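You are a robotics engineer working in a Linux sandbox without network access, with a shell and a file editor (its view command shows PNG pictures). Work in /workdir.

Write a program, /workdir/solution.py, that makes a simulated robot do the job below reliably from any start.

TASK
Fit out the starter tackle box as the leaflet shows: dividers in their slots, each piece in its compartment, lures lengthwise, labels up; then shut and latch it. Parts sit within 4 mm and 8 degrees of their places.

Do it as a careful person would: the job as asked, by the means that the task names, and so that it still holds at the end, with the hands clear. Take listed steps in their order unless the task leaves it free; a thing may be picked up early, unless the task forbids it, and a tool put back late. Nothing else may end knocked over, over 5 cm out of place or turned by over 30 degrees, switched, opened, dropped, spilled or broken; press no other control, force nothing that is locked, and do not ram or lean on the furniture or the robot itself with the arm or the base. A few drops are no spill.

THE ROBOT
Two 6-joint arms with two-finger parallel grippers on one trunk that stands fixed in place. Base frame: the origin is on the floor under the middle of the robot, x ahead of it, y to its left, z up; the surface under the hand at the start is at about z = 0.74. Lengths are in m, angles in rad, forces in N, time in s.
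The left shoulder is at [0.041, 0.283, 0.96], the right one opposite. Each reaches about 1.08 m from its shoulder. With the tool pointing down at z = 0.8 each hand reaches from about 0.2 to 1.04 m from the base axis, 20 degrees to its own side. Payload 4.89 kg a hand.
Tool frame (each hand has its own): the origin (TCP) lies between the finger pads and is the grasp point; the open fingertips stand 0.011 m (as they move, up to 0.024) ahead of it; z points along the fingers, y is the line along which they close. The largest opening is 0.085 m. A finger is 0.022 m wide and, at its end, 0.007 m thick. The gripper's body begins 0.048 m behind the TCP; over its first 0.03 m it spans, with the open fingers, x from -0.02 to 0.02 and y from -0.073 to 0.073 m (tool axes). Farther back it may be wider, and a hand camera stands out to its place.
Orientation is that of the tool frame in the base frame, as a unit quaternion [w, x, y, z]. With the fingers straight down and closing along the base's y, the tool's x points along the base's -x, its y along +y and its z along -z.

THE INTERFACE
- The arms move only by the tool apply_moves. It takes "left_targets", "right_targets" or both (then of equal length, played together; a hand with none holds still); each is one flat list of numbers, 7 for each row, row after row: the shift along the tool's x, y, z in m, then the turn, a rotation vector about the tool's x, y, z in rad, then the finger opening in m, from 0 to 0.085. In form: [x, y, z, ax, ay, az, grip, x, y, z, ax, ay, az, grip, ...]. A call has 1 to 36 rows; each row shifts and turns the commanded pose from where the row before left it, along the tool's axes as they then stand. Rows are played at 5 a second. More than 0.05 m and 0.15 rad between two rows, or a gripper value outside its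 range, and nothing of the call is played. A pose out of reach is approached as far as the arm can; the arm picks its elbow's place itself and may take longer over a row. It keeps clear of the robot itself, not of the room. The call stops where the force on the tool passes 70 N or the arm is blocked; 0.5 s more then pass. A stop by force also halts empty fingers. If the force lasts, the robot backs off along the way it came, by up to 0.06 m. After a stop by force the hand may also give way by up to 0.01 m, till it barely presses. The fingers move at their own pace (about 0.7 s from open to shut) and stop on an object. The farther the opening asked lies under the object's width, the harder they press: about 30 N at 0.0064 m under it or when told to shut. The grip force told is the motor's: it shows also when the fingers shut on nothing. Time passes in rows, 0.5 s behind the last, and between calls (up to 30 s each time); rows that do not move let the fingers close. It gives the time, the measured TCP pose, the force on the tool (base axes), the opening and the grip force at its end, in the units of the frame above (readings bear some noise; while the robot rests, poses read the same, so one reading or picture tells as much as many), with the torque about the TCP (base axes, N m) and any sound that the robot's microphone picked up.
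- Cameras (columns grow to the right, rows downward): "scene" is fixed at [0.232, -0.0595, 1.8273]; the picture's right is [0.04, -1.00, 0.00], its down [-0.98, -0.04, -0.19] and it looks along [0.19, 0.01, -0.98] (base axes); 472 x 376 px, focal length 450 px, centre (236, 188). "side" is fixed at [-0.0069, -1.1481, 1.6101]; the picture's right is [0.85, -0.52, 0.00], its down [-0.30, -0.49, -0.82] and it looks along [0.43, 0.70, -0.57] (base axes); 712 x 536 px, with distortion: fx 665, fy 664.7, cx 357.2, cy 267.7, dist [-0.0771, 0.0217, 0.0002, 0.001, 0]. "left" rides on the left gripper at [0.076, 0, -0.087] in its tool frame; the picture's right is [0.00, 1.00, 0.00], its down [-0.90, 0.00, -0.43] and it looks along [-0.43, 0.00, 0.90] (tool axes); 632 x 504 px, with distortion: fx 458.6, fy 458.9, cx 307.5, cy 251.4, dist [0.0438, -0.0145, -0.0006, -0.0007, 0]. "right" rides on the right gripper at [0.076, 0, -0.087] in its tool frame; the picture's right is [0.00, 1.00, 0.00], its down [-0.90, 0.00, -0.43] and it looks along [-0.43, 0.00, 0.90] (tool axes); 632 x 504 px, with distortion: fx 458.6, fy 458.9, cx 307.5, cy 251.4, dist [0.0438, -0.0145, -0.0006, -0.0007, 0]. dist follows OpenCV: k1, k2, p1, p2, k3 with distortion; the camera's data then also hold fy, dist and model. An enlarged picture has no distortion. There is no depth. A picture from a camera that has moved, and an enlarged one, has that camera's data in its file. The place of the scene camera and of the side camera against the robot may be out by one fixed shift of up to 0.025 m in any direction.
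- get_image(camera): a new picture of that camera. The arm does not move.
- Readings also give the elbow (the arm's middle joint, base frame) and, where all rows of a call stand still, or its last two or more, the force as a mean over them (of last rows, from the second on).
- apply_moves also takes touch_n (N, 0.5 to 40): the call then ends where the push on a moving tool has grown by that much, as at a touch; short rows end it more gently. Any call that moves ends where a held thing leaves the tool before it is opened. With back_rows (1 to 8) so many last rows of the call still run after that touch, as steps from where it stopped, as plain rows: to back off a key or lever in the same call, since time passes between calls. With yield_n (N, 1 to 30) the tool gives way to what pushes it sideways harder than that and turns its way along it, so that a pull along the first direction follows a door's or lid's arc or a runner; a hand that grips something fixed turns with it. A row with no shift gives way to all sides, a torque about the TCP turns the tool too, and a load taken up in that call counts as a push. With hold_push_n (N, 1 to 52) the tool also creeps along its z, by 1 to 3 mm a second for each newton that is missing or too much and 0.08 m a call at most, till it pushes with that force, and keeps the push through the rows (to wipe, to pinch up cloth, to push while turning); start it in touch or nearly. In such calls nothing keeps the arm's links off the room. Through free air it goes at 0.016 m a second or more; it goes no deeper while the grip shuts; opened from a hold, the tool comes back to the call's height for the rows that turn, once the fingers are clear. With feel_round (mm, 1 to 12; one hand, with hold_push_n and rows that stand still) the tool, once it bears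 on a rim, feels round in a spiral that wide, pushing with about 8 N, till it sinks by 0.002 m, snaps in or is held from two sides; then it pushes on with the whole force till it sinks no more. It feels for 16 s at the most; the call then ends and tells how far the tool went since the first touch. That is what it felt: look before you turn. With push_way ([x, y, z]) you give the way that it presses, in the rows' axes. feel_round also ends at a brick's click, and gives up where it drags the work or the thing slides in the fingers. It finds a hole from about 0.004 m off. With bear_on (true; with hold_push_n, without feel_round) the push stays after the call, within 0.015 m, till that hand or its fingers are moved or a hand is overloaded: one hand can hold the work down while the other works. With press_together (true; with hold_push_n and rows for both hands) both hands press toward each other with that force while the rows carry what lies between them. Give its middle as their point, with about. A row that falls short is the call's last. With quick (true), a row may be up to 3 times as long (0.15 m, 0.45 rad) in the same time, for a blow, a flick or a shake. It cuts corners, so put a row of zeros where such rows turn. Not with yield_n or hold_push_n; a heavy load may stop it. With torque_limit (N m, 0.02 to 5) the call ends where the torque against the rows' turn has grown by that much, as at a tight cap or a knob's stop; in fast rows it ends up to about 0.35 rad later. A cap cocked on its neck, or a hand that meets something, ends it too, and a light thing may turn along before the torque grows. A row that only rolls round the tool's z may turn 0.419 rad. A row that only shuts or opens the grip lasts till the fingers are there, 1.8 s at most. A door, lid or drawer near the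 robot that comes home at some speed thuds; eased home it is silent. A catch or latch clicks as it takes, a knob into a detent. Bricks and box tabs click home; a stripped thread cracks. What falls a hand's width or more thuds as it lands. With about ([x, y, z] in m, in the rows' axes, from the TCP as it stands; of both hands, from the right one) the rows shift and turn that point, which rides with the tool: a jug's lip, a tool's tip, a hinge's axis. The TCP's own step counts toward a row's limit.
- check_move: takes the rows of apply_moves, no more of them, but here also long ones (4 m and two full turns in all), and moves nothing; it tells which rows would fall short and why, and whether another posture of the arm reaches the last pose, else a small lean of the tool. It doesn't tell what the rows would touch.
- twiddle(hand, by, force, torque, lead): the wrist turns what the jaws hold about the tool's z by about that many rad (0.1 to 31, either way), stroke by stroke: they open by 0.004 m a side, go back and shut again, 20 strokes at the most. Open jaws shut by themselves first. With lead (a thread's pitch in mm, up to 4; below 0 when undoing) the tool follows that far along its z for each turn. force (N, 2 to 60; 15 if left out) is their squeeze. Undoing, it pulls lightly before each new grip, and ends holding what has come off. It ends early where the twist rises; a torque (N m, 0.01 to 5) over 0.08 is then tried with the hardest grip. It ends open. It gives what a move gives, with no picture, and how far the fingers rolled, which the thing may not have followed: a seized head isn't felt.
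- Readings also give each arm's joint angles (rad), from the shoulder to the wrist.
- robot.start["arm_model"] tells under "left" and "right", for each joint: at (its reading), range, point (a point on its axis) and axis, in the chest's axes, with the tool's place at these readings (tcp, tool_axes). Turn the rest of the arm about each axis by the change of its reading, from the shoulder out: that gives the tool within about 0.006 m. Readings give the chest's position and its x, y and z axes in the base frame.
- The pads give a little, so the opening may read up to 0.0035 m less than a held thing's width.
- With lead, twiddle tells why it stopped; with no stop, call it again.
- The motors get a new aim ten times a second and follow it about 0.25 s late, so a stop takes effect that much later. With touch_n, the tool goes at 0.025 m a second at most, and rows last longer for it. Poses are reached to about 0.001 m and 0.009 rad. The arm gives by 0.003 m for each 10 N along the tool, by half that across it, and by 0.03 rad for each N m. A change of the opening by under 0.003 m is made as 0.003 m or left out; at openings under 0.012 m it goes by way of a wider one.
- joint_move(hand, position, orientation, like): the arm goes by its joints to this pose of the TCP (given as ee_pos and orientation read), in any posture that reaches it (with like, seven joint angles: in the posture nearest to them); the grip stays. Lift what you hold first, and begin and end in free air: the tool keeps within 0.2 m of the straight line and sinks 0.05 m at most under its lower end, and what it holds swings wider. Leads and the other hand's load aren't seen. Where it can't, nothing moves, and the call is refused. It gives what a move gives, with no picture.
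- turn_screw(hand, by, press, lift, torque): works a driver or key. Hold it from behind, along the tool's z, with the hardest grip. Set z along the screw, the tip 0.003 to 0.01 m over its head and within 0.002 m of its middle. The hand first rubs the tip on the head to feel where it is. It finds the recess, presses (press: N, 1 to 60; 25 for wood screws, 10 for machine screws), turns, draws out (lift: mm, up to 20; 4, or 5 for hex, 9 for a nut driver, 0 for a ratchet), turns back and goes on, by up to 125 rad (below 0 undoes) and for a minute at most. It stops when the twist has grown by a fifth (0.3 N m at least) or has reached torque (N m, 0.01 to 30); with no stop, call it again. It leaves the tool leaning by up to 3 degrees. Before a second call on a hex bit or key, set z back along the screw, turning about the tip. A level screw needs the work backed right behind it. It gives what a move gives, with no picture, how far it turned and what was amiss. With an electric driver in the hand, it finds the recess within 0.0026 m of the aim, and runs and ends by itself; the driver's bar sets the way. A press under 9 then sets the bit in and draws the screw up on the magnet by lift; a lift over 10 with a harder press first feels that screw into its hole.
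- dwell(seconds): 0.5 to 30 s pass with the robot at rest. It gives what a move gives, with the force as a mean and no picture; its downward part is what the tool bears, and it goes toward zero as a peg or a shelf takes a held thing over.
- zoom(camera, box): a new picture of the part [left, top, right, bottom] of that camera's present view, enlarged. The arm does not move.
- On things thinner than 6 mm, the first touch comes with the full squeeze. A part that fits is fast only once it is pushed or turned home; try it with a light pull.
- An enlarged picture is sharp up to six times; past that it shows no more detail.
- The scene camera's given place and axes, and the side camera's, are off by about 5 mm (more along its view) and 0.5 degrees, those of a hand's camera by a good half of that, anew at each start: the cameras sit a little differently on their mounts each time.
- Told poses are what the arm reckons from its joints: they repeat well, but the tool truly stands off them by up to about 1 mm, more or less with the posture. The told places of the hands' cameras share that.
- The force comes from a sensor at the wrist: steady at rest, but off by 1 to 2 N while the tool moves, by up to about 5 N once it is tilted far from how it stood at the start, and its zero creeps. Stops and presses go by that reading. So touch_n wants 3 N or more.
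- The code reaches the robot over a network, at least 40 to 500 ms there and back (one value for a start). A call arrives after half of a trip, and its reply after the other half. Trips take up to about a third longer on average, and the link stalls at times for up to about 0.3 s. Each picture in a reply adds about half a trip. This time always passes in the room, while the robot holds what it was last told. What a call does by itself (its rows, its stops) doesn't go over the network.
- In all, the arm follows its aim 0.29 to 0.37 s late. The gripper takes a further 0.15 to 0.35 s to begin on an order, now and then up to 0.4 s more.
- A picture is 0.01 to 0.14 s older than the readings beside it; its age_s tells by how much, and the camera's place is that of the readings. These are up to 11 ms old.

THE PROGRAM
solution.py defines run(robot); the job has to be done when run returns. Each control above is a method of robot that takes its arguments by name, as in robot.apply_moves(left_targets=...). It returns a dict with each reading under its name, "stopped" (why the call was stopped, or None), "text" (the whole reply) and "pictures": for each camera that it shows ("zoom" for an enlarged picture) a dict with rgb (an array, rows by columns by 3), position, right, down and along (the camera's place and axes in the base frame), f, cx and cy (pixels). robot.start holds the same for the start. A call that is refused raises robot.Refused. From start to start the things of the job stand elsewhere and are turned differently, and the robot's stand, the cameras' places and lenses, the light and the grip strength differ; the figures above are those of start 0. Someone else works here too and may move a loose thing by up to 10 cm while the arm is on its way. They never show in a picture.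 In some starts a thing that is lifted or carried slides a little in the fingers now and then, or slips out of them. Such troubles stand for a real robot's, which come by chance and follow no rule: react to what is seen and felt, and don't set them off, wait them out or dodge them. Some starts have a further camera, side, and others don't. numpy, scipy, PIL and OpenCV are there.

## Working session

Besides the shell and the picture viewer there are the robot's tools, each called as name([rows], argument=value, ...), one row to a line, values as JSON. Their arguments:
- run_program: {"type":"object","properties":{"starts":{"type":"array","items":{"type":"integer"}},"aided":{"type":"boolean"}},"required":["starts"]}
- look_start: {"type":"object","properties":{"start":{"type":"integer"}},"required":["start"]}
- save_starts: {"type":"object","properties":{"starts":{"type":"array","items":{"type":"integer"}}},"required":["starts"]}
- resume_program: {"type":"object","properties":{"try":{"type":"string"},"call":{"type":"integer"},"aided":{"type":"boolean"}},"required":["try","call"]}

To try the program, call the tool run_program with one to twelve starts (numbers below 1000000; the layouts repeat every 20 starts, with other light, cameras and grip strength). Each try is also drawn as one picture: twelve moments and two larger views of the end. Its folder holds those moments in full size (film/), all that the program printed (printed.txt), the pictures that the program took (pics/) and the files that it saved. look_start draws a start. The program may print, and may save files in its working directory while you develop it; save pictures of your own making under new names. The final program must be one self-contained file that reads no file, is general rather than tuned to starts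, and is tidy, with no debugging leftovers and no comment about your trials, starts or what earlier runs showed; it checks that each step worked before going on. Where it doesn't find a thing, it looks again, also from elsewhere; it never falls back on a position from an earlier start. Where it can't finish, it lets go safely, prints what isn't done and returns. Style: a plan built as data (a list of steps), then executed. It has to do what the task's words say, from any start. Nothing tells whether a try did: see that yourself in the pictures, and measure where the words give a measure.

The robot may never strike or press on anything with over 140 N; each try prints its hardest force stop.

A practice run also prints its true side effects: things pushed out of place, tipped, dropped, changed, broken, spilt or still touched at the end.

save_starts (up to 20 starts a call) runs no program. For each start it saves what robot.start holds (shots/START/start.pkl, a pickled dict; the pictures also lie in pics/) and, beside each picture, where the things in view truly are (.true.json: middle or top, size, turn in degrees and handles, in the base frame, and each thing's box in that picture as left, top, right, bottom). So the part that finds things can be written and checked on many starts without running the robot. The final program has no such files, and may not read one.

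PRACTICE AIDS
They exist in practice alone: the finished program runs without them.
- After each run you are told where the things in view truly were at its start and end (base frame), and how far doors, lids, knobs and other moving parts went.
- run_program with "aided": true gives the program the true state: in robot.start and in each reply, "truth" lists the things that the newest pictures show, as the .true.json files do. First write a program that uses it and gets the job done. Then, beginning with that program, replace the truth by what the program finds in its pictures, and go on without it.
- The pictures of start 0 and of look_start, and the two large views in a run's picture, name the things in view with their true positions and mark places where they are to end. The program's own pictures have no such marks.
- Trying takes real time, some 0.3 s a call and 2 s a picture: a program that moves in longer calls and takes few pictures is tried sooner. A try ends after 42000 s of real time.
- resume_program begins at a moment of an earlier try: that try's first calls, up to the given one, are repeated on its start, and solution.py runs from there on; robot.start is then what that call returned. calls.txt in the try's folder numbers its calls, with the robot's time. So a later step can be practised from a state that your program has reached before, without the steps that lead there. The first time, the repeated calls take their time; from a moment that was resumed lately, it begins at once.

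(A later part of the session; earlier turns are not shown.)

```bash
cd /workdir; cat src/42_lid.py src/50_plan.py src/30_motion.py
```

```text
# ---------------------------------------------------------------- the lid and its latch

class LidWork(Bench):
    """The lid is guided by a tab that lies loosely between the fingers."""

    def forks(self, hands, angle):
        """The ways of guiding the lid to an angle, best first."""
        blocks, found = self.blocks("lid", "box", "latch"), []
        for rank, (low, high) in enumerate(FORK_LEANS):
            for hand, side, flip in product(hands, (-1, 1), (0, 1)):
                fork = Fork(hand, side, flip, low, high)
                poses, _ = fork_track(self.box, fork, np.linspace(LID_OPEN, angle, 9))
                poses = np.r_[[backed(poses[0], 0.05)], poses, [backed(poses[-1], 0.03)]]
                gap = self.arms.clearance(hand, poses, blocks, 0.03, PARK[other_hand(hand)]).min()
                if gap > 0.003:
                    found.append((min(gap, 0.02) * 50 - 0.4 * rank, fork))
        return [fork for _, fork in sorted(found, key=lambda entry: -entry[0])]

    def take_lid(self, angle, fork=None):
        """Takes the lid in a way that allows it to be guided to the angle."""
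        fork = fork or next(iter(self.forks(HANDS, angle)), None)
        if fork is None:
            raise Trouble("no hand can guide the lid")
        self.look_at_box(fork.hand)
        (tool,), (opening,) = fork_track(self.box, fork, [max(self.lid, 0.02)])
        self.go(fork.hand, backed(tool, 0.045), grip=opening, rest=0)
        tool[5] = self.arms.aim[fork.hand][5]
        self.fork = fork
        if self.arms.line(fork.hand, tool, step=0.005, touch_n=4):
            self.leave_lid()
            raise Trouble("the fingers met the lid")

    def swing_lid(self, angle):
        hand = self.fork.hand
        step = 0.07 if max(angle, self.lid) > 0.3 else 0.012
        angles = np.linspace(self.lid, angle, int(abs(angle - self.lid) / step) + 2)[1:]
        poses, openings = fork_track(self.box, self.fork, angles)
        poses[:, 5] = self.arms.aim[hand][5] + wrap(poses[:, 5] - self.arms.aim[hand][5])
        stopped = self.arms.play({hand: poses}, {hand: openings}, rest=1)
        self.lid = angles[np.linalg.norm((poses - self.arms.aim[hand])[:, :3], axis=1).argmin()]
        if stopped:
            raise Trouble("the lid did not swing freely")

    def hold_lid(self, angle, fork=None, lowest=None):
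        """Brings the lid to an angle, and sees that it has come along."""
        self.take_lid(angle if lowest is None else lowest, fork)
        self.swing_lid(angle)
        if lid_rating(self.picture(self.fork.hand), self.box, angle) < 0.2:
            raise Trouble("the lid did not come along")

    def leave_lid(self):
        """Draws the fingers off the tab; the lid is then either shut or laid back."""
        hand, self.fork = self.fork.hand, None
        self.arms.line(hand, backed(self.arms.aim[hand], 0.045), step=0.012)
        self.lid = LID_OPEN if self.lid > 0.3 else 0.0

    def lay_lid_back(self):
        if self.fork:
            hand = self.fork.hand
            self.park(other_hand(hand))
            self.swing_lid(LID_OPEN)
            self.leave_lid()
            self.park(hand)

    def shut_lid(self):
        if self.lid:
            self.hold_lid(1.0, lowest=0.0)
            self.swing_lid(0.2)
            self.swing_lid(0.01)
            self.leave_lid()
        self.look_at_box()

    def choose_latching(self):
        blocks, rated = self.blocks("box", "latch", "lid", "table"), []
        for hand, u, quarter, flip in product(HANDS, (0, -0.015, 0.015), range(4), (0, 1)):
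            track, backing = flap_track(self.box, hand, u, quarter), backing_pose(self.box, other_hand(hand), flip)
            pushed = np.r_[track[::4], [moved(track[0], -0.006 * self.box.axes[:, 1])]]
            gap = min(self.arms.clearance(hand, pushed, blocks, 0, backing).min(),
                      self.arms.clearance(other_hand(hand), backing, blocks, 0.07, track[-1]).min())
            rated.append((min(gap, 0.025) - 0.4 * abs(u), gap, hand, track, backing))
        _, gap, hand, track, backing = max(rated, key=lambda entry: entry[0])
        if gap < -0.005:
            raise Trouble("there is no room for both hands at the latch")
        return hand, track, backing

    def press_latch(self, hand, track):
        """Feels for the flap's end, rolls the flap up and pushes it till it clicks."""
        arms, inward = self.arms, self.box.axes[:, 1]
        self.go(hand, moved(track[0], -0.005 * inward + [0, 0, 0.06]), grip=0.0, rest=0)
        arms.line(hand, moved(track[0], -0.005 * inward), step=0.005, touch_n=4)
        if arms.line(hand, moved(track[0], 0.006 * inward), step=0.001, touch_n=3):
            track[:, :3] += ((arms.aim[hand] - track[0])[:3] @ inward) * inward
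        track[:, :3] += 0.002 * inward
        arms.line(hand, *track[:14], step=0.004, rest=1)
        arms.line(hand, moved(arms.aim[hand], -0.006 * inward), moved(track[-1], -0.012 * inward))
        arms.line(hand, moved(track[-1], -0.002 * inward), step=0.003, rest=1)
        for _ in range(12):
            if "click" in arms.reading["text"] or np.linalg.norm(arms.force(hand)) > 55:
                break
            arms.line(hand, moved(arms.aim[hand], 0.002 * inward), rest=1)
        # The fingers come clear before they rise, or they would lift the box and drop it.
        arms.line(hand, moved(track[-1], -0.012 * inward), step=0.002, rest=1)
        arms.rise(hand, 0.05)

    def latch(self):
        """One hand stands behind the box while the other presses the latch."""
        if is_latched(self.look_at_box(), self.box):
            return
        hand, track, backing = self.choose_latching()
        backer, behind = other_hand(hand), moved(backing, 0.005 * self.box.axes[:, 1])
        self.park(hand)
        self.go(backer, moved(behind, [0, 0, 0.04]), grip=0.07, rest=0)
        try:
            self.arms.line(backer, behind, backing, step=0.005, touch_n=4)
            self.press_latch(hand, track)
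        finally:
            self.arms.line(backer, behind, moved(behind, [0, 0, 0.06]))
        if not is_latched(self.look_at_box(hand), self.box):
            raise Trouble("the latch has not taken")


# ---------------------------------------------------------------- the plan

def slot(channel, number):
    return SLOTS[number], CHANNELS[channel], np.pi / 2


def compartment(channel, left, right):
    """The middle between two slots; 0 and 5 are the side walls."""
    ends = {0: WALL - BOX_HALF[0] - 0.001, **SLOTS, 5: BOX_HALF[0] - WALL + 0.001}
    return (ends[left] + ends[right]) / 2, CHANNELS[channel], 0.0


PLACES = {
    "divider 1": slot("back", 1), "divider 2": slot("back", 4),
    "divider 3": slot("middle", 1), "divider 4": slot("middle", 3),
    "divider 5": slot("front", 2), "divider 6": slot("front", 4),
    "leader spool": compartment("back", 0, 1), "split shot tin": compartment("back", 4, 5),
    "bead jar": compartment("middle", 0, 1), "hook tin": compartment("front", 4, 5),
    "popper": compartment("back", 1, 4), "green crankbait": compartment("middle", 3, 5),
    "purple crankbait": compartment("front", 0, 2),
    "bobber": compartment("middle", 1, 3), "sinker": compartment("front", 2, 4),
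}

Step = namedtuple("Step", "action arguments", defaults=[()])
TRIES, ROUNDS = 6, 2

# Stage after stage; within a stage the order is free, so a step that fails comes again later.
PLAN = [
    [Step("survey")],
    [Step("calibrate", (hand,)) for hand in HANDS],
    [Step("take_stock")],
    [Step("stow", (name,)) for name in DIVIDERS],
    [Step("stow", (name,)) for name in PLACES if name in PIECES],
    # Stowing a piece that is in its place only checks it once more.
    [Step("stow", (name,)) for name in PLACES if name in PIECES],
    [Step("shut_lid")],
    [Step("latch")],
]


def describe(step):
    return " ".join([step.action.replace("_", " "), *step.arguments])


def run(robot):
    job = Job(robot)
    for number, steps in enumerate(PLAN):
        for _ in range(ROUNDS):
            steps = [step for step in steps if not job.attempt(step)]
        if steps:
            undone = dict.fromkeys(map(describe, sum(PLAN[number + 1:], steps)))
            print("Not done:", ", ".join(undone))
            return
    job.let_go()
    print("The box is fitted out, shut and latched.")
# ---------------------------------------------------------------- motion

NO_LOAD = np.zeros((0, 4))


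class Arms:
    """Moves the hands through tool poses and keeps track of where they were told to be."""

    def __init__(self, robot):
        self.robot, self.reading = robot, robot.start
        self.aim = {hand: self.measured(hand) for hand in HANDS}
        self.grip = {hand: min(0.085, self.gap(hand)) for hand in HANDS}
        self.load = dict.fromkeys(HANDS, NO_LOAD)

    def measured(self, hand):
        w, x, y, z = self.reading[hand + "_orientation"]
        axes = Rotation.from_quat([x, y, z, w]).as_matrix()
        return unwound(hand, pose_of(self.reading[hand + "_ee_pos"], axes))

    def gap(self, hand):
        return max(0.0, self.reading[hand + "_finger_gap"])

    def holds(self, hand):
        return self.gap(hand) > 0.0012 and self.reading[hand + "_finger_force"] > 6

    def force(self, hand):
        return np.array(self.reading[hand + "_wrist_force"])

    def shape(self, hand, poses, opening=None):
        """Room to the arm's limits, and the balls of the links and of the hand with its load."""
        room, _, links = arm_shape(hand, poses)
        opening = max(self.gap(hand), self.grip[hand]) if opening is None else opening
        return room, links, placed(np.r_[hand_shape(opening), self.load[hand]], poses)

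    def clearance(self, hand, poses, blocks, opening=None, partner=None):
        """Least distance, for each pose, to the blocks and to the other arm (at `partner`,
        if given); negative where the pose is out of reach."""
        poses = np.atleast_2d(poses)
        other = other_hand(hand)
        room, links, tool = self.shape(hand, poses, opening)
        balls = np.concatenate([links, tool], 1)
        partner = self.aim[other] if partner is None else partner
        others = np.concatenate(self.shape(other, partner[None])[1:], 1)[0]
        gaps = [gap_to_block(balls, block) for block in blocks]
        gaps.append(gap_between(balls[:, balls[0, :, 3] > 0.006], others[others[:, 3] > 0.006]))
        gaps.append(gap_between(tool[:, :7], links[:, :14]) - 0.01)
        gaps.append(tool[..., 0].min(1) - 0.19)
        return np.where(room > 0, np.min(gaps, axis=0), room - 0.1)

    def play(self, paths, grips=None, rest=0, **options):
        """Plays the hands' poses, a row each, then `rest` still rows. A grip is one opening
        or one for each pose. Tells why it stopped, if it did."""
        count = max(len(path) for path in paths.values()) + rest
        rows = {}
        for hand, path in paths.items():
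            track = np.array([self.aim[hand], *path, *[path[-1]] * (count - len(path))])
            axes = tool_axes(track)
            shifts = np.einsum("nji,nj->ni", axes[:-1], np.diff(track[:, :3], axis=0))
            turns = Rotation.from_matrix(axes[:-1].transpose(0, 2, 1) @ axes[1:]).as_rotvec()
            openings = np.atleast_1d((grips or {}).get(hand, self.grip[hand]))
            self.grip[hand] = float(openings[-1])
            rows[hand] = np.c_[shifts, turns, np.pad(openings, (0, count - len(openings)), "edge")]
        for first in range(0, count, 36):
            targets = {hand + "_targets": rows[hand][first:first + 36].ravel().tolist()
                       for hand in rows}
            self.reading = self.robot.apply_moves(**targets, **options)
            if self.reading["stopped"]:
                break
        for hand, path in paths.items():
            self.settle(hand, path[-1])
        return self.reading["stopped"]

    def settle(self, hand, goal):
        """After a stop, or short of the goal, the aim is where the tool has got to."""
        here = self.measured(hand)
        here[5] = goal[5] + wrap(here[5] - goal[5]) if abs(wrap(here[5] - goal[5])) < 1 else here[5]
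        pressing = np.linalg.norm(self.force(hand)) > 4 and not self.reading["stopped"]
        self.aim[hand] = np.array(goal)
        if self.reading["stopped"] or np.linalg.norm((here - goal)[:3]) > (0.015 if pressing else 0.003):
            self.aim[hand][:3] = here[:3]
        if np.linalg.norm((here - goal)[3:]) > (0.1 if pressing else 0.02):
            self.aim[hand][3:] = here[3:]

    def line(self, hand, *goals, step=0.048, swing=0.145, grip=None, rest=0, **options):
        """Straight through the goals. Tells why it stopped, if it did."""
        path = between([self.aim[hand], *goals], step, swing)
        return self.play({hand: path}, None if grip is None else {hand: grip}, rest, **options)

    def set_grip(self, hand, opening):
        self.line(hand, self.aim[hand], grip=float(np.clip(opening, 0, 0.085)))

    def rise(self, hand, height, **options):
        return self.line(hand, moved(self.aim[hand], [0, 0, height]), **options)

    def feel_in(self, hand):
        """Presses down and feels round until what the hand holds sinks in."""
        still = [0, 0, 0, 0, 0, 0, self.grip[hand]]
        self.reading = self.robot.apply_moves(**{hand + "_targets": still * 2}, hold_push_n=8, feel_round=3,
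                                              push_way=(-tool_axes(self.aim[hand])[2]).tolist())
        self.aim[hand][:3] = self.measured(hand)[:3]

    def route(self, hand, goal, blocks, opening=None, partner=None):
        """The shortest of some simple ways to the goal that keeps clear of everything."""
        start, goal = self.aim[hand], unwound(hand, goal)
        ends = self.clearance(hand, np.array([start, goal]), blocks, opening, partner)
        if ends[1] < 0:
            return None

        def at(tool, z):
            return np.r_[tool[:2], max(z, tool[2]), tool[3:]]

        def upright(tool):
            return np.r_[tool[:3], 0, 0, tool[5]]

        ways = [[start, goal]]
        for z in (0.88, 0.93, 0.98, 1.04, 1.10, 1.16):
            a, b = at(start, z), at(goal, z)
            ways += [[start, a, b, goal], [start, a, goal], [start, b, goal]]
            for x, y in product((0.42, 0.58), (-0.1, -0.3)):
                hub = np.r_[x, y * mirror(hand)[1], z, 0, 0]
                ways += [[start, a, np.r_[hub, (a[5] + b[5]) / 2], b, goal],
                         [start, a, np.r_[hub, a[5]], np.r_[hub, b[5]], b, goal]]
            a, b = backed(start, 0.06), backed(goal, 0.06)
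            ways.append([start, a, at(upright(a), z), at(upright(b), z), b, goal])
        ways.sort(key=lambda way: len(between(way)))
        for wanted in (0.03, 0.012, 0.005):
            for way in ways:
                track = between(way, 0.02, 0.1)
                near = np.linalg.norm((track[:, None] - [start, goal]) * [1, 1, 1, 0.1, 0.1, 0.1],
                                      axis=2)
                need = np.minimum(wanted, (ends - 0.002 + 0.15 * near).min(1))
                if (self.clearance(hand, track, blocks, opening, partner) >= need).all():
                    return way
        return None

    def travel(self, hand, goal, blocks, grip=None, rest=1):
        opening = max(self.gap(hand), grip or 0)
        way = self.route(hand, goal, blocks, opening)
        if way is None:
            raise Trouble(f"no clear way for the {hand} hand")
        stopped = self.line(hand, *way[1:], grip=grip, rest=rest)
        if stopped or np.linalg.norm((self.aim[hand] - way[-1])[:3]) > 0.02:
            raise Trouble(f"the {hand} hand did not get there: {stopped}")


def other_hand(hand):
    return HANDS[hand == "left"]
```

```bash
cd /workdir; cat src/28_fallen.py src/26_close.py
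```

```text
# ---------------------------------------------------------------- finding a piece that has fallen

UP = np.array([0.0, 0.0, 1.0])
RADIAL = np.c_[circle(1, 28), np.zeros(28)]
# How much a piece's colours count beside its edges, and the least rating by which it is found.
COLOUR_WEIGHT, LEAST_FALLEN = 0.4, 0.52


def edges_of(picture, part, frame):
    """Points on the edges that a piece shows to a picture, and the directions across them."""
    if not part.rims:
        return silhouette(picture, frame.world(surface(part)))
    radial = np.tile(RADIAL, (len(part.rims), 1))
    radii, heights = np.repeat([rim[:2] for rim in part.rims], len(RADIAL), axis=0).T
    points = radial * radii[:, None] + heights[:, None] * UP
    sight = frame.local(picture.position) - points
    shown = ((sight * radial).sum(1) > 0) | (heights == part.height * (sight[0, 2] > 0))
    across = np.cross(np.cross(UP, radial), sight)[shown] @ frame.axes.T
    return frame.world(points[shown]), across / np.linalg.norm(across, axis=1, keepdims=True)


def skin_of(picture, part, frame):
    """The patches of a piece that a picture sees: colours, points, and each point's share."""
    if not part.rims:
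        centre, (outline, _) = centre_of(part, frame), silhouette(picture, frame.world(surface(part)), 20)
        return [(part.colours, np.concatenate([centre + (outline - centre) * k for k in (0.4, 0.75)]),
                 np.full(40, 1 / 40))]
    patches = [(part.rims[0][2], 0.018 * RADIAL, -UP, 0.01),
               (part.rims[-1][2], 0.018 * RADIAL + part.height * UP, UP, 0.01)]
    patches += [(colour, radius * RADIAL + (low + high) / 2 * UP, RADIAL, high - low)
                for (radius, low, colour), (_, high, _) in zip(part.rims, part.rims[1:])]
    sight = frame.local(picture.position) - part.height / 2 * UP
    areas = np.array([np.maximum(normal @ sight, np.zeros(len(RADIAL))) * size for *_, normal, size in patches])
    return [((colour,), frame.world(points[area > 0]), area[area > 0] / areas.sum())
            for (colour, points, *_), area in zip(patches, areas) if area.any()]


def rate_fallen(picture, part, frame, changes, reach):
    """For each change of the pose: do the piece's edges show, and its colours between them?"""
    centre, (points, across) = centre_of(part, frame), edges_of(picture, part, frame)
    along = np.cross(across, points - picture.position)
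    along /= np.linalg.norm(along, axis=1, keepdims=True)
    logs, free = picture.sample(displaced(points + reach * np.array([across, -across, along, -along]), centre, changes))
    steps = np.linalg.norm(logs[:, ::2] - logs[:, 1::2], axis=-1)
    rating = seen_mean((steps[:, 0] - steps[:, 1]) / (steps.sum(1) + 0.3), free.all(1), 0.75)
    for colours, points, shares in skin_of(picture, part, frame):
        tones, free = picture.tones(displaced(points, centre, changes))
        rating += COLOUR_WEIGHT * (likeness(tones, *colours) * free) @ shares
    return rating


class Ballot:
    """Lets a picture vote for the centres at which a piece may lie."""

    def __init__(self, picture, part, centres):
        self.picture, self.part = picture, part
        self.pixels = (picture.project(centres) / 2).astype(np.float32)
        slopes = cv2.Sobel(picture.logs, -1, 1, 0) + 1j * cv2.Sobel(picture.logs, -1, 0, 1)
        edges = (slopes ** 2).sum(-1) / ((abs(slopes) ** 2).sum(-1) + 0.5)
        layers = {"straight": edges.real, "slanting": edges.imag}
        for colours in [rim[2:] for rim in part.rims] or [part.colours]:
            layers[colours] = 0.7 * COLOUR_WEIGHT * likeness(tones_of(*picture.tint_of(picture.logs)), *colours)
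        self.layers = {key: cv2.pyrDown(cv2.GaussianBlur(np.float32(layer * picture.free), (0, 0), 1.5))
                       for key, layer in layers.items()}

    def votes(self, frame):
        """How well each centre suits the piece if it is turned as in `frame`."""
        project, votes = self.picture.project, 0
        edges, across = edges_of(self.picture, self.part, frame)
        ways = (project(edges + 1e-4 * across) - project(edges)) @ [1, 1j]
        ways = (ways / abs(ways)) ** 2 / len(ways)
        for key, points, weights in [("straight", edges, ways.real), ("slanting", edges, ways.imag),
                                     *skin_of(self.picture, self.part, frame)]:
            cells = np.round((project(points) - project(centre_of(self.part, frame))) / 2).astype(int)
            reach = abs(cells).max()
            kernel = np.zeros((2 * reach + 1,) * 2)
            np.add.at(kernel, tuple((cells + reach).T[::-1]), weights)
            votes = votes + cv2.filter2D(self.layers[key], -1, kernel, borderType=cv2.BORDER_CONSTANT)
        return cv2.remap(votes, self.pixels, None, cv2.INTER_LINEAR)


def attitude(yaw, tilt):
    """Axes whose x is raised by `tilt` and whose y stays level."""
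    return spin(yaw) @ turn([0, -tilt, 0])


def attitudes(part):
    """A coarse choice of the ways in which a piece may be turned."""
    if part.kind == "lure":
        return [attitude(yaw, tilt) for yaw in np.arange(24) * np.pi / 12 for tilt in (-0.8, -0.4, 0, 0.4, 0.8)]
    return [attitude(yaw, tilt) for tilt in ALL_ROUND[:7 if part.rims else 1]
            for yaw in np.linspace(0, 2 * np.pi, max(1, round(16 * np.sin(tilt))), endpoint=False)]


def underside(part, axes):
    """How far under its centre a part reaches when it is turned so."""
    return -((surface(part) - part.height / 2 * UP) @ axes[2]).min()


def likely_poses(pictures, part, place, solids):
    """The poses round a place for which the pictures vote most, outside the solid things."""
    floor = Frame(*place.xy, 0)
    centres = np.stack([floor.world(grid(0.08, 0.08, 0.002, z)).reshape(-1, 3) for z in np.arange(0.008, 0.06, 0.003)])
    clear = gap_to_blocks(centres[..., None, :], solids) > part.height / 2 - 0.004
    ballots, poses = [Ballot(picture, part, centres) for picture in pictures], []
    for axes in attitudes(part):
        votes = sum(ballot.votes(frame_about(part, floor.world(0.025 * UP), axes)) for ballot in ballots)
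        votes *= clear & (centres[..., 2] > TABLE + underside(part, axes) - 0.004)
        for _ in range(4 if part.kind == "ball" else 1):
            centre = centres.reshape(-1, 3)[votes.argmax()]
            poses.append((votes.max(), frame_about(part, centre, axes)))
            votes[np.linalg.norm(centres - centre, axis=-1) < 0.01] = 0
    return [frame for _, frame in sorted(poses, key=lambda entry: -entry[0])[:6]]


def label_rating(pictures, part, frame):
    """How well a tin's label shows; middling if it is turned away from all the pictures."""
    facing = [picture for picture in pictures if frame.local(picture.position)[2] > 0.04]
    return fit_part(facing, part, frame, LOOSE / 3, rate_label)[1] if facing else 0.35


def hooks_rating(picture, part, frame, side):
    """How well the shank of the tail hook shows, as a thin line, on one side of a lure."""
    along = np.linspace(-0.032, -0.019, 14) - (part.length - 0.073) / 5
    lines = np.broadcast_arrays(along, side * np.arange(0.0085, 0.0166, 0.0004)[:, None], part.height / 2)
    logs, free = picture.sample(frame.world(np.stack(lines, -1)))
    logs = logs.mean(1)
    return free.all() * np.sqrt(max(((logs[3:-3] - logs[:-6]) * (logs[3:-3] - logs[6:])).sum(1).max(), 0))


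def squared_up(part, frame, ground):
    """The same pose without the turns that make no difference, and lying flat or on edge
    if it nearly does. `ground` tells the level of what is under a place."""
    x, _, z = frame.axes.T
    centre = centre_of(part, frame)
    yaw, tilt = (np.arctan2(-z[1], -z[0]), np.arccos(z[2])) if part.rims else (frame.yaw, np.arcsin(x[2]))
    square = attitude(yaw, np.round(tilt / (np.pi / 2)) * np.pi / 2)
    lowest = TABLE + ground(Frame(*centre[:2], 0)) + underside(part, square)
    if abs(wrap(4 * tilt)) < 1 and centre[2] < lowest + 0.004:
        return frame_about(part, np.r_[centre[:2], lowest], square)
    return frame_about(part, centre, attitude(yaw, tilt))


def fit_fallen(pictures, part, place, solids, ground):
    """A piece near a place, however it lies: the piece with its hooks on the side on which
    they show, and its pose or else None."""
    body = shaded(part)._replace(axis=0.0)
    spread = [0.005] * 3 + [0.3 * (part.kind != "ball")] * 3
    fits = [fit_part(pictures, body, start, spread, rate_fallen) for start in likely_poses(pictures, body, place, solids)]
    frame, rating = max(fits, key=lambda fit: fit[1])
    if rating < LEAST_FALLEN:
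        return part, None
    if part.rims:
        other = fit_part(pictures, body, changed(body, frame, np.r_[0, 0, 0, np.pi * frame.axes[:, 0]]), spread, rate_fallen)
        frame, _ = max((frame, rating), other, key=lambda fit: fit[1] + 0.5 * label_rating(pictures, body, fit[0]))
    frame = squared_up(body, frame, ground)
    if part.kind == "lure":
        side = max((-1, 1), key=lambda side: sum(hooks_rating(picture, body, frame, side) for picture in pictures))
        part = part._replace(axis=-side * abs(part.axis))
    return part, frame_of(frame.world([0, -part.axis, 0]), frame.axes)


# ---------------------------------------------------------------- fitting a part closely

# The least rating, and the least share of its colour, by which a part is recognised.
LEAST_FIT = {"tin": (0.3, 0.2), "lure": (0.45, 0.4), "ball": (0.25, 0.3), "divider": (0.4, 0.45)}
# A search in all six ways that a pose can be off.
LOOSE = np.array([0.006] * 3 + [0.2] * 3)


def circle(radius, count=24):
    return radius * unit(np.arange(count) * 2 * np.pi / count)


def surface(part):
    """Points on a part's outside (a lure's without its hooks and lip), in its own frame."""
    half = np.array([part.length, part.width, part.height]) / 2
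    if part.kind == "divider":
        points = np.array(list(product((-1, 1), repeat=3))) * half
    elif part.kind == "tin":
        points = np.array([[x, y, z] for x, y in circle(half[0]) for z in (-half[2], half[2])])
    elif part.kind == "ball":
        points = half * [[x, y, np.sin(up)] for up in np.linspace(-1.5, 1.5, 21) for x, y in circle(np.cos(up))]
    else:
        places, radii = np.array(LURE_BODIES[part.length]) / 1000
        points = np.array([[x, y + part.axis, z * half[2] / radii.max()]
                           for x, radius in zip(places, radii) for y, z in circle(radius, 16)])
    return points + [0, 0, half[2]]


def silhouette(picture, points, count=56):
    """Evenly spread points of a convex body's outline, and the outward directions there."""
    pixels = picture.project(points).astype(np.float32)
    corners = cv2.convexHull(pixels, returnPoints=False).ravel()
    corners = np.r_[corners, corners[0]]
    run = np.r_[0, np.cumsum(np.linalg.norm(np.diff(pixels[corners], axis=0), axis=1))]
    spots = (np.arange(count) + 0.5) * run[-1] / count
    outline = np.stack([np.interp(spots, run, points[corners, axis]) for axis in range(3)], -1)
    sides = np.diff(points[corners], axis=0)[np.clip(np.searchsorted(run, spots) - 1, 0, len(run) - 2)]
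    outward = np.cross(sides, outline - picture.position)
    return outline, outward / (np.linalg.norm(outward, axis=1, keepdims=True) + 1e-12)


def displaced(points, centre, changes):
    """The points under each of several shifts and turns about the centre."""
    spun = np.einsum("nij,...j->n...i", turn(changes[:, 3:]), points - centre)
    return centre + spun + changes[:, :3].reshape(-1, *[1] * (points.ndim - 1), 3)


def changed(part, frame, change):
    return frame_about(part, centre_of(part, frame) + change[:3], turn(change[3:]) @ frame.axes)


def seen_mean(values, free, least=0.6):
    """The mean over what is in view, lowered if that is less than the share `least`."""
    return (values * free).sum(-1) / np.maximum(free.sum(-1), least * free.shape[-1])


def colour_step(picture, part, inner, outer):
    """How clearly the part's colour ends between pairs of points (1 is clear), and
    whether both are in view."""
    tint, light, free = picture.tints(np.stack([inner, outer]))
    off = np.min([np.linalg.norm(tint - TINTS[colour], axis=-1) for colour in part.colours], axis=0)
    step = (off[1] - off[0]) / (off[1] + off[0] + 0.15) + part.relief * (light[0] - light[1])
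    return step / (0.4 + part.relief / 2), free.all(0)


def rate_outline(picture, part, frame, changes, reach):
    """For each change of the pose, from -1 to 1: does the part's colour end at its outline?"""
    outline, outward = silhouette(picture, frame.world(surface(part)))
    inner, outer = (displaced(outline + out * outward, centre_of(part, frame), changes)
                    for out in (-min(reach, 0.4 * part.width), reach))
    step, free = colour_step(picture, part, inner, outer)
    return seen_mean(np.clip(step, -1, 1), free)


def rate_label(picture, part, frame, changes, _):
    """For each change of the pose, from -1 to 1: does the label's ring show?"""
    probes = frame.world([np.c_[circle(part.ring + more, 40), np.full(40, part.height)]
                          for more in (0, -0.0011, 0.0011)])
    _, light, free = picture.tints(displaced(probes, centre_of(part, frame), changes))
    light = -light if "yellow" in part.colours else light
    return seen_mean(np.clip((light[:, 0] - light[:, 1:].max(1)) / 0.25, -0.3, 1), free.all(1))


def rate_border(picture, part, frame, changes, reach):
    """For each change of the pose, from -1 to 1: does the lid's white border show?"""
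    corners = np.array([[-1, 1], [-1, -1], [1, -1], [1, 1]]) * (BOX_HALF - 0.002)
    corners = frame.world(np.c_[corners, np.full(4, 0.75 * part.height)])
    sides = np.repeat(np.diff(corners, axis=0), 16, axis=0)
    border = np.repeat(corners[:3], 16, axis=0) + sides * np.tile(np.linspace(0.03, 0.97, 16), 3)[:, None]
    across = np.cross(sides, border - picture.position)
    across *= (0.003 + reach) / np.linalg.norm(across, axis=1, keepdims=True)
    probes = border + np.array([0, -1, 1])[:, None, None] * across
    tint, light, free = picture.tints(displaced(probes, centre_of(part, frame), changes))
    white = light - np.linalg.norm(tint, axis=-1)
    rating = np.clip((white[:, 0] - np.maximum(white[:, 1:].max(1), -0.9)) / 0.25, -0.3, 1)
    return seen_mean(rating, free.all(1), 0.25)


def fit_part(pictures, part, frame, spread, rate=rate_outline):
    """The pose near `frame` that fits the pictures best, and its rating. `spread` bounds
    the search: shifts along and turns about the base's axes."""
    chance, spread = np.random.default_rng(0), np.array(spread, float)
    for count in (2500, 600, 400, 300, 200, 200):
        changes = chance.uniform(-1, 1, (count, 6)) * spread
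        changes[0] = 0
        reach = np.clip(0.4 * spread[0], 0.0008, 0.003)
        ratings = np.mean([rate(picture, part, frame, changes, reach) for picture in pictures], axis=0)
        best = changes[np.argsort(-ratings)[:1 if count > 200 else 4]].mean(0)
        frame = changed(part, frame, best)
        spread /= 2.2
    return frame, ratings.max()


def polish(pictures, part, frame, spread):
    """Brings a part's outline onto the nearest edges of its colour, by least squares."""
    spread = np.array(spread, float)
    for reach in (0.003, 0.002, 0.0012, 0.0012):
        offsets, slopes, wanted = np.linspace(-reach, reach, 31), [], []
        for picture in pictures:
            outline, outward = silhouette(picture, frame.world(surface(part)), 100)
            probes = outline + offsets[:, None, None] * outward
            step, free = colour_step(picture, part, probes - 0.0006 * outward, probes + 0.0006 * outward)
            peak = np.maximum(step - 0.6 * step.max(0), 0) + 1e-9
            weight = np.clip(2 * step.max(0) - 0.5, 0, 1) * free.all(0) / 4e-4
            slopes.append(np.c_[outward, np.cross(outline - centre_of(part, frame), outward)] * weight[:, None])
            wanted.append(offsets @ peak / peak.sum(0) * weight)
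        slopes, wanted = np.concatenate(slopes) * spread, np.concatenate(wanted)
        fit = least_squares(lambda share: np.r_[slopes @ share - wanted, share], np.zeros(6), loss="cauchy")
        frame = changed(part, frame, fit.x * spread)
    return frame


def rating_of(pictures, part, frame):
    return np.mean([rate_outline(picture, part, frame, np.zeros((1, 6)), 0.001) for picture in pictures])


def colour_share(picture, part, frame):
    """How much of what shows of the part has its colour."""
    centre = centre_of(part, frame)
    outline, _ = silhouette(picture, frame.world(surface(part)))
    tones, free = picture.tones(np.concatenate([centre + (outline - centre) * k for k in (0.5, 0.7)]))
    return seen_mean(likeness(tones, *part.colours), free)


def fit_upright(pictures, part, frame, reach):
    """Fits a part that stands or lies the right way up: its pose and the rating."""
    spread = [reach, reach, 0, 0, 0, {"lure": 25 * reach, "divider": 12 * reach}.get(part.kind, 0)]
    starts = [frame, frame.shifted(0, 2 * part.axis, np.pi)] if part.kind == "lure" else [frame]
    rate = rate_label if part.kind == "tin" else rate_outline
    return max((fit_part(pictures, part, start, spread, rate) for start in starts), key=lambda fit: fit[1])


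def shaded(part):
    """How a piece looks on the box's dark floor, where orange dividers tint what is white."""
    return part._replace(colours=("cream",) if part.colours == ("white",) else part.colours, relief=0.8)


def recognise(pictures, part, frame, reach):
    """The pose of a part that is the right way up within reach of `frame`, else None."""
    frame, rating = fit_upright(pictures, part, frame, reach)
    share = np.mean([colour_share(picture, part, frame) for picture in pictures])
    least_rating, least_share = LEAST_FIT[part.kind]
    return frame if rating > least_rating and share > least_share else None


def carve(pictures, part, place):
    """The biggest lump of space round a place that has the part's colour from all sides."""
    points = np.stack([place.world(grid(0.09, 0.09, 0.002, z - place.level)) for z in np.arange(0, 0.08, 0.002)])
    views = [picture.tones(points) for picture in pictures]
    against = sum((1 - likeness(tones, *part.colours)) * free for tones, free in views)
    lumps, _ = ndimage.label((against < 0.5) & (sum(free * 1 for _, free in views) > 1))
    return points[lumps == 1 + np.bincount(lumps.ravel(), minlength=2)[1:].argmax()]


def fit_divider(pictures, lump, level):
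    """A divider's pose however it lies, from the lump that shows it; else None. Most
    likely it lies flat on what is under it, which is `level` over the table."""
    centre, axes = lump.mean(0), np.linalg.eigh(np.cov(lump.T))[1][:, [2, 0, 1]]
    axes *= np.linalg.det(axes)
    flat = spin(np.arctan2(axes[1, 0], axes[0, 0])) @ turn([np.pi / 2, 0, 0])
    starts = [(centre, axes @ turn([roll, 0, 0]), LOOSE, 0.0) for roll in ALL_ROUND[:6]]
    starts.append((np.r_[centre[:2], TABLE + level + DIVIDER.width / 2], flat, LOOSE * [1, 1, 0, 0, 0, 1], 0.08))
    best = (0.0, None)
    for centre, axes, spread, favour in starts:
        frame, _ = fit_part(pictures, GLARING, frame_about(DIVIDER, centre, axes), 2 * spread)
        frame = polish(pictures, GLARING, polish(pictures, GLARING, frame, spread), spread)
        rating, centre = rating_of(pictures, GLARING, frame) + favour, centre_of(DIVIDER, frame)
        if rating > max(best[0], 0.5 + favour) and centre[2] > TABLE + level - 0.003:
            axes = frame.axes * ([1, 1, 1] if frame.axes[2, 2] > 0 else [-1, 1, -1])
            best = rating, frame_about(DIVIDER, centre, axes if axes[2, 1] > 0 else axes * [-1, -1, 1])
    return best[1]


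def slot_error(picture, place):
    """How far beside its slot a divider shows."""
    points = grid(0.022, 0.014, 0.0005, DIVIDER.height / 2).swapaxes(0, 1)
    tones, free = picture.tones(place.world(points))
    lines = seen_mean(likeness(tones, *GLARING.colours), free, 0.25) > 0.4
    return abs(points[lines, 0, 1].mean()) if lines.any() else np.inf


def lid_frame(box, angle):
    centre = box.world(lid_point(angle, 0, HINGE[0]))
    return frame_about(LID, centre, box.axes @ turn([-angle, 0, 0]))


def lid_rating(picture, box, angle):
    """How well the lid shows at about that angle."""
    spread = [0.004, 0.004, 0.004, 0.04, 0.04, 0.04]
    return fit_part([picture], LID, lid_frame(box, angle), spread, rate_border)[1]


def fit_shut_box(picture, box, reach):
    """The shut box's pose from its lid, else None."""
    lid, rating = fit_part([picture], LID, lid_frame(box, 0.0), [reach, reach, 0, 0, 0, 4 * reach], rate_border)
    return Frame(*lid.xy, lid.yaw) if rating > 0.6 else None


def shows(picture, colour, points):
    """The share of the points that have the colour."""
    tones, free = picture.tones(points)
    return seen_mean(likeness(tones, colour), free)


def is_latched(picture, box):
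    hook, flap = (box.world(grid(0.02, 0.001, 0.001, z).reshape(-1, 3) + [0, v, 0])
                  for v, z in ((-0.091, 0.047), (-0.119, 0.018)))
    return shows(picture, "orange", hook) > 0.5 > shows(picture, "orange", flap)
```

```bash
cd /workdir; cat src/10_kin.py | sed -n 60,144p; cat dev/a2.py dev/d2.py dev/ed.py
```

```text
        balls += [(x, s * (half + 0.004), tip - z, 0.0045)
                  for x in (-0.007, 0.007) for z in (0.0045, 0.013, 0.021, 0.031)]
        balls += [(0, s * (half + 0.007), tip - z, 0.007) for z in (0.011, 0.021, 0.031)]
    return np.array(balls)


def placed(balls, poses):
    centres = poses[:, None, :3] + np.einsum("nij,kj->nki", tool_axes(poses), balls[:, :3])
    return np.dstack([centres, np.broadcast_to(balls[:, 3], centres.shape[:2])])


def gap_to_block(balls, block):
    over = abs((balls[..., :3] - block.centre) @ block.axes) - block.half
    distance = np.linalg.norm(np.maximum(over, 0), axis=-1) + np.minimum(over.max(-1), 0)
    return (distance - balls[..., 3]).min(-1)


def gap_to_blocks(points, blocks):
    balls = np.concatenate([points, np.zeros_like(points[..., :1])], -1)
    return np.min([gap_to_block(balls, block) for block in blocks], axis=0)


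def gap_between(balls, others):
    distance = np.linalg.norm(balls[..., None, :3] - others[..., None, :, :3], axis=-1)
    return (distance - balls[..., None, 3] - others[..., None, :, 3]).min((-1, -2))


def unwound(hand, tool):
    """The same pose with its yaw counted so that the wrist need not pass its stop."""
    flip = mirror(hand)[1]
    roll = arm_shape(hand, tool[None])[1][0]
    heading = flip * (np.arctan2(flip * tool[1] - BASE[1], tool[0] - BASE[0]) - 0.25 - roll)
    return np.r_[tool[:5], heading + wrap(tool[5] - heading)]


def looking_at(point, distance, yaw, pitch=0.0):
    """The pose that aims the hand's camera at a point, `pitch` off the vertical."""
    tool = pose([0, 0, 0], yaw, (CAMERA_PITCH - pitch) * unit(yaw))
    axes = tool_axes(tool)
    along = axes @ [-np.sin(CAMERA_PITCH), 0, np.cos(CAMERA_PITCH)]
    return moved(tool, np.asarray(point) - distance * along - axes @ CAMERA_AT)


def upright_block(name, frame, low, high):
    low, high = np.array(low), np.array(high)
    return Block(name, frame.world((low + high) / 2), frame.axes, (high - low) / 2)


def lid_point(angle, u, along, above=0.0):
    """Box coordinates of a point `along` from the hinge and `above` the lid's middle plane."""
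    c, s = np.cos(angle), np.sin(angle)
    return np.array([u, HINGE[0] - along * c + above * s, HINGE[1] + along * s + above * c])


def box_blocks(box, lid_angle):
    return [upright_block("box", box, [*-BOX_HALF - 0.002, 0], [*BOX_HALF + 0.002, RIM]),
            upright_block("latch", box, [-0.030, -0.129, 0], [0.030, -0.09, 0.032]),
            Block("lid", box.world(lid_point(lid_angle, 0, TAB_LENGTH / 2 + 0.008)),
                  box.axes @ turn([-lid_angle, 0, 0]), np.array([0.113, TAB_LENGTH / 2 - 0.008, 0.004]))]


def wall_blocks(box):
    """The box's walls and ribs one by one, for fingers that reach inside."""
    half_u, half_v = BOX_HALF - WALL / 2
    lines = (-half_v, -0.0305, 0.0305, half_v)
    walls = [([0, v], [half_u, WALL / 2]) for v in lines] + [([u, 0], [WALL / 2, half_v]) for u in (-half_u, half_u)]
    walls += [([u, v], [0.003, 0.0045]) for u, v in product(SLOTS.values(), lines)]
    return [Block("wall", box.world([*middle, RIM / 2]), box.axes, np.array([*half, RIM / 2])) for middle, half in walls]


def leaflet_blocks(leaflet):
    """The sloping sheet, and the stand behind it in steps."""
    half, slope = LEAFLET_WIDTH / 2, turn([0, LEAFLET_LEAN, 0])
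    sheet = Block("leaflet", leaflet.world(slope @ [0.004, 0, LEAFLET_HEIGHT / 2]), leaflet.axes @ slope,
                  np.array([0.006, half, LEAFLET_HEIGHT / 2]))
    return [sheet] + [upright_block("leaflet", leaflet, [z * np.tan(LEAFLET_LEAN), -half, 0], [0.17, half, z])
                      for z in (0.04, 0.10, 0.18, 0.26)]


def room_blocks(near_edge):
    room, far_edge = Frame(0, 0, 0), near_edge + TABLE_DEPTH
    return [upright_block("table", room, [near_edge, -2, -0.5], [2, 2, 0]),
            upright_block("shelf", room, [far_edge, -2, -0.5], [3, 2, 2])]




import pickle, traceback, inspect, builtins
EV=open('events.txt','w')
def print(*a): builtins.print(*a,file=EV,flush=True)
np.set_printoptions(precision=1,suppress=True,linewidth=170)
def named(truth):
    out={}; k=1; c=0
    for t in truth:
        n=t['name']
        if n=='divider': n=f'divider {k}'; k+=1
        elif n=='crankbait': n=('green crankbait','purple crankbait')[c]; c+=1
        elif n.endswith('tackle box'): n='box'
        elif 'sinker' in n: n='sinker'
        out[n]=t
    return out
def tframe(t): return Frame(*t['centre'][:2],np.radians(t['yaw']))
LOG=[]; Plain=Job
class Job(Plain):
    tag=''; truth={}
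    def __init__(self,robot):
        job=self
        class R:
            def __getattr__(s,n): return getattr(robot,n)
            def apply_moves(s,**k):
                r=robot.apply_moves(**k)
                if r['stopped'] and 'as was asked' not in r['stopped']: print('  %.0f STOP'%r['time'],r['stopped'][:110])
                for l in r['text'].split('\n'):
                    if 'heard' in l: print('  %.0f'%r['time'],l)
                return r
            def get_image(s,**k):
                r=robot.get_image(**k); job.rawpic=r['pictures'][k['camera']]; job.raw=r.get('truth',[]); job.truth=named(job.raw); return r
        super().__init__(R())
    def now(self): return '  %.0f'%self.arms.reading['time']
    def picture(self,hand):
        p=super().picture(hand); d=dict(self.rawpic); st=[f.function for f in inspect.stack()[1:6] if f.function not in('view','<listcomp>','views_of')]
        d['rgb']=cv2.imencode('.jpg',d['rgb'][...,::-1],[cv2.IMWRITE_JPEG_QUALITY,95,cv2.IMWRITE_JPEG_SAMPLING_FACTOR,cv2.IMWRITE_JPEG_SAMPLING_FACTOR_444])[1]
        LOG.append(dict(name=st[0],by=st[1],part=self.tag,hand=hand,pic=d,truth=self.raw,tool=p.tool,gap=self.arms.gap(hand),fix=self.fix[hand],load=self.arms.load[hand],wood=self.wood[hand],seen={n:(f.origin,f.axes) for n,f in self.seen.items()},time=self.arms.reading['time'],lid=self.lid,rack=self.rack and (*self.rack.xy,self.rack.yaw),box=self.box and (*self.box.xy,self.box.yaw)))
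        return p
    def attempt(self,step):
        self.tag=step.arguments[0] if step.arguments else step.action; print('%.0f >'%self.arms.reading['time'],describe(step))
        ok=super().attempt(step)
        if 'box' in self.truth and self.tag in PIECES and self.tag in self.truth:
            B=tframe(self.truth['box']); t=self.truth[self.tag]; print('  RESULT',self.tag,(B.local(t['centre'])[:2]-PLACES[self.tag][:2])*1e3,'yaw %.0f tilt %.0f'%(np.degrees(wrap(np.radians(t['yaw'])-B.yaw)),t['tilt']),'boxerr',B.local(self.box.origin)[:2]*1e3)
        if step.action=='take_stock' and self.box: print('  seen',len(self.seen),'rack',self.rack and self.rack.xy*1e3,'bar',self.bar and self.bar.xy*1e3)
        pickle.dump(dict(table=self.table and (self.table[0].xy,self.table[1]),leaflet=self.leaflet and (*self.leaflet.xy,self.leaflet.yaw)),open('room.pkl','wb'))
        return ok
    def carry_out(self,step):
        try: super().carry_out(step)
        except Trouble: raise
        except Exception: print('  Error',traceback.format_exc()[-600:]); raise
    def hand_over(self):
        print(self.now(),'hand over'); super().hand_over(); self.picture(self.grasp.hand); self.inhand()
    def see_held_divider(self,frame):
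        f=super().see_held_divider(frame); t=min([t for t in self.raw if t['name']=='divider'],key=lambda t:np.linalg.norm(t['centre']-MEETING))
        print('  held: before',(centre_of(DIVIDER,frame)-t['centre'])@frame.axes*1e3,'after',(centre_of(DIVIDER,f)-t['centre'])@frame.axes*1e3,'turn',np.degrees(Rotation.from_matrix(frame.axes.T@f.axes).as_rotvec())); return f
    def inhand(self):
        g=self.grasp; tool=self.arms.measured(g.hand); c=[t for t in self.raw if np.linalg.norm(t['centre']-tool[:3])<.06]
        if c: print('  inhand',(c[0]['centre']-tool[:3])@tool_axes(tool)*1e3,'tilt',c[0]['tilt'],'tool %.0f'%np.degrees(np.hypot(*tool[3:5])))
    def examine_divider(self,name,frame):
        ok=super().examine_divider(name,frame); D=[t for t in self.raw if t['name']=='divider']
        if ok and D:
            f=self.seen[name]; c=centre_of(DIVIDER,f); t=min(D,key=lambda t:np.linalg.norm(t['centre']-c))
            print(self.now(),'DIV err',(c-t['centre'])*1e3,'tilt %.0f true %.0f'%(np.degrees(np.arccos(f.axes[2,2])),t['tilt']),'z',t['foot_top_z'],as_it_lies(DIVIDER,f)[0].kind)
        else: print(self.now(),'MISS',name)
        return ok
    def pick(self,g):
        print(self.now(),'pick',g.hand,'cross'*g.crosswise,'lean',g.lean,g.fork and round(np.degrees(g.lid)) or ''); super().pick(g)
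    def locate(self,name,pictures,frame,reach):
        ok=super().locate(name,pictures,frame,reach)
        if not ok: print(self.now(),'MISS',name,len(pictures))
        elif name in PIECES and name in self.truth:
            e=(self.seen[name].xy-self.truth[name]['centre'][:2])*1e3
            if np.linalg.norm(e)>2.5: print(self.now(),'LOCERR',name,e,len(pictures))
        return ok
    def follow_box(self,picture,reach=.005):
        old=self.box; ok=super().follow_box(picture,reach); d=np.linalg.norm(old.xy-self.box.xy)
        if not ok or d>.002: print(self.now(),'BOX',ok,'%.1f'%(d*1e3),inspect.stack()[1].function)
        return ok
    def touch_down(self,*a):
        r=super().touch_down(*a); print(self.now(),'touch %.1f'%(r[1]*1e3),self.misfit(self.tag)[0][:2]*1e3 if self.tag in PIECES else ''); return r
_se=slot_error
def slot_error(p,f):
    e=_se(p,f)
    if e>.001: print('  slot error %.1f'%(e*1e3))
    return e
_run=run
def run(robot):
    try: _run(robot)
    except Exception: print(traceback.format_exc()); builtins.print('CRASH')
    pickle.dump(LOG,open('log.pkl','wb'))
_put=Job.put; DROPPED=set()
def _dropping(self):
    name,h=self.grasp[:2]; a=self.arms
    if name in DROPPED or name not in PIECES: return _put(self)
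    DROPPED.add(name); rng=np.random.default_rng(int(abs(self.leaflet.xy[0])*1e7)+len(DROPPED)); mode=rng.choice(2,p=[.55,.45])
    self.park(other_hand(h)); rooms=self.release_rooms(self.grasp); tb=max(rooms,key=lambda k:rooms[k]-.001*abs(self.over_place(k,.09)[5]-a.aim[h][5]))
    goal=self.over_place(tb,.094); way=a.route(h,goal,self.blocks())
    if way is None: return _put(self)
    path=between(way); gap=a.gap(h)
    if mode==0:
        k=max(1,int(len(path)*rng.uniform(.45,1))); path=path[:k+1]; a.play({h:path},{h:[a.grip[h]]*max(len(path)-2,0)+[gap+.003]*min(2,len(path))},rest=2)
    else:
        a.play({h:path}); low=a.aim[h].copy(); low[2]-=rng.uniform(0,.03); low[:2]+=rng.uniform(-.006,.006,2); low[3:5]+=rng.uniform(-.3,.3,2)*(1+(PARTS[name].kind=='tin'))
        if a.clearance(h,low,self.blocks('box'))[0]>0: a.line(h,low,rest=1)
        a.set_grip(h,gap+.003)
    a.set_grip(h,gap+.01); a.rise(h,.02); load=a.load[h]; a.load[h]=NO_LOAD; at=a.aim[h].copy()
    T=named(self.robot.get_image(camera='scene') if 0 else self.truth.values()) if 0 else None
    self.picture(h); t=self.truth.get(name)
    if t is None: print('  DROP',name,'not in truth')
    else:
        c=np.array(t['centre']); print(self.now(),'DROP',name,'mode',mode,'box',self.box.local(c)*1e3,'place',np.array(PLACES[name][:2])*1e3,'tilt',t['tilt'],'yaw %.0f'%np.degrees(wrap(np.radians(t['yaw'])-self.box.yaw)),'moved %.0f'%(np.linalg.norm(c[:2]-at[:2])*1e3))
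        if c[2]>.7 and PARTS[name].kind!='ball':
            try: self.dataset(c)
            except Trouble: pass
    below=Frame(*at[:2],at[5]); self.lose(name,below.shifted(0,0,0,self.ground(below))); self.forget_load(); raise Trouble(f'dropped {name}')
def _dataset(self,c): return self.views_of(c,.24,.3 if self.in_box(Frame(*c[:2],0)) else .6,ALL_ROUND[1::3])
Job.put=_dropping; Job.dataset=_dataset
PLAN[5:]=[]; ROUNDS=1; TRIES=4
def sub(path,old,new,count=1):
    p='/workdir/src/'+path if not path.startswith('/') else path; s=open(p).read()
    assert s.count(old)>=1,(path,old[:60])
    assert count!=1 or s.count(old)==1,('many',path,old[:60])
    open(p,'w').write(s.replace(old,new))
def cut(path,start,end,new):
    p='/workdir/src/'+path if not path.startswith('/') else path; s=open(p).read()
    a=s.index(start); b=s.index(end,a+1) if end else len(s)
    open(p,'w').write(s[:a]+new+s[b:])
```

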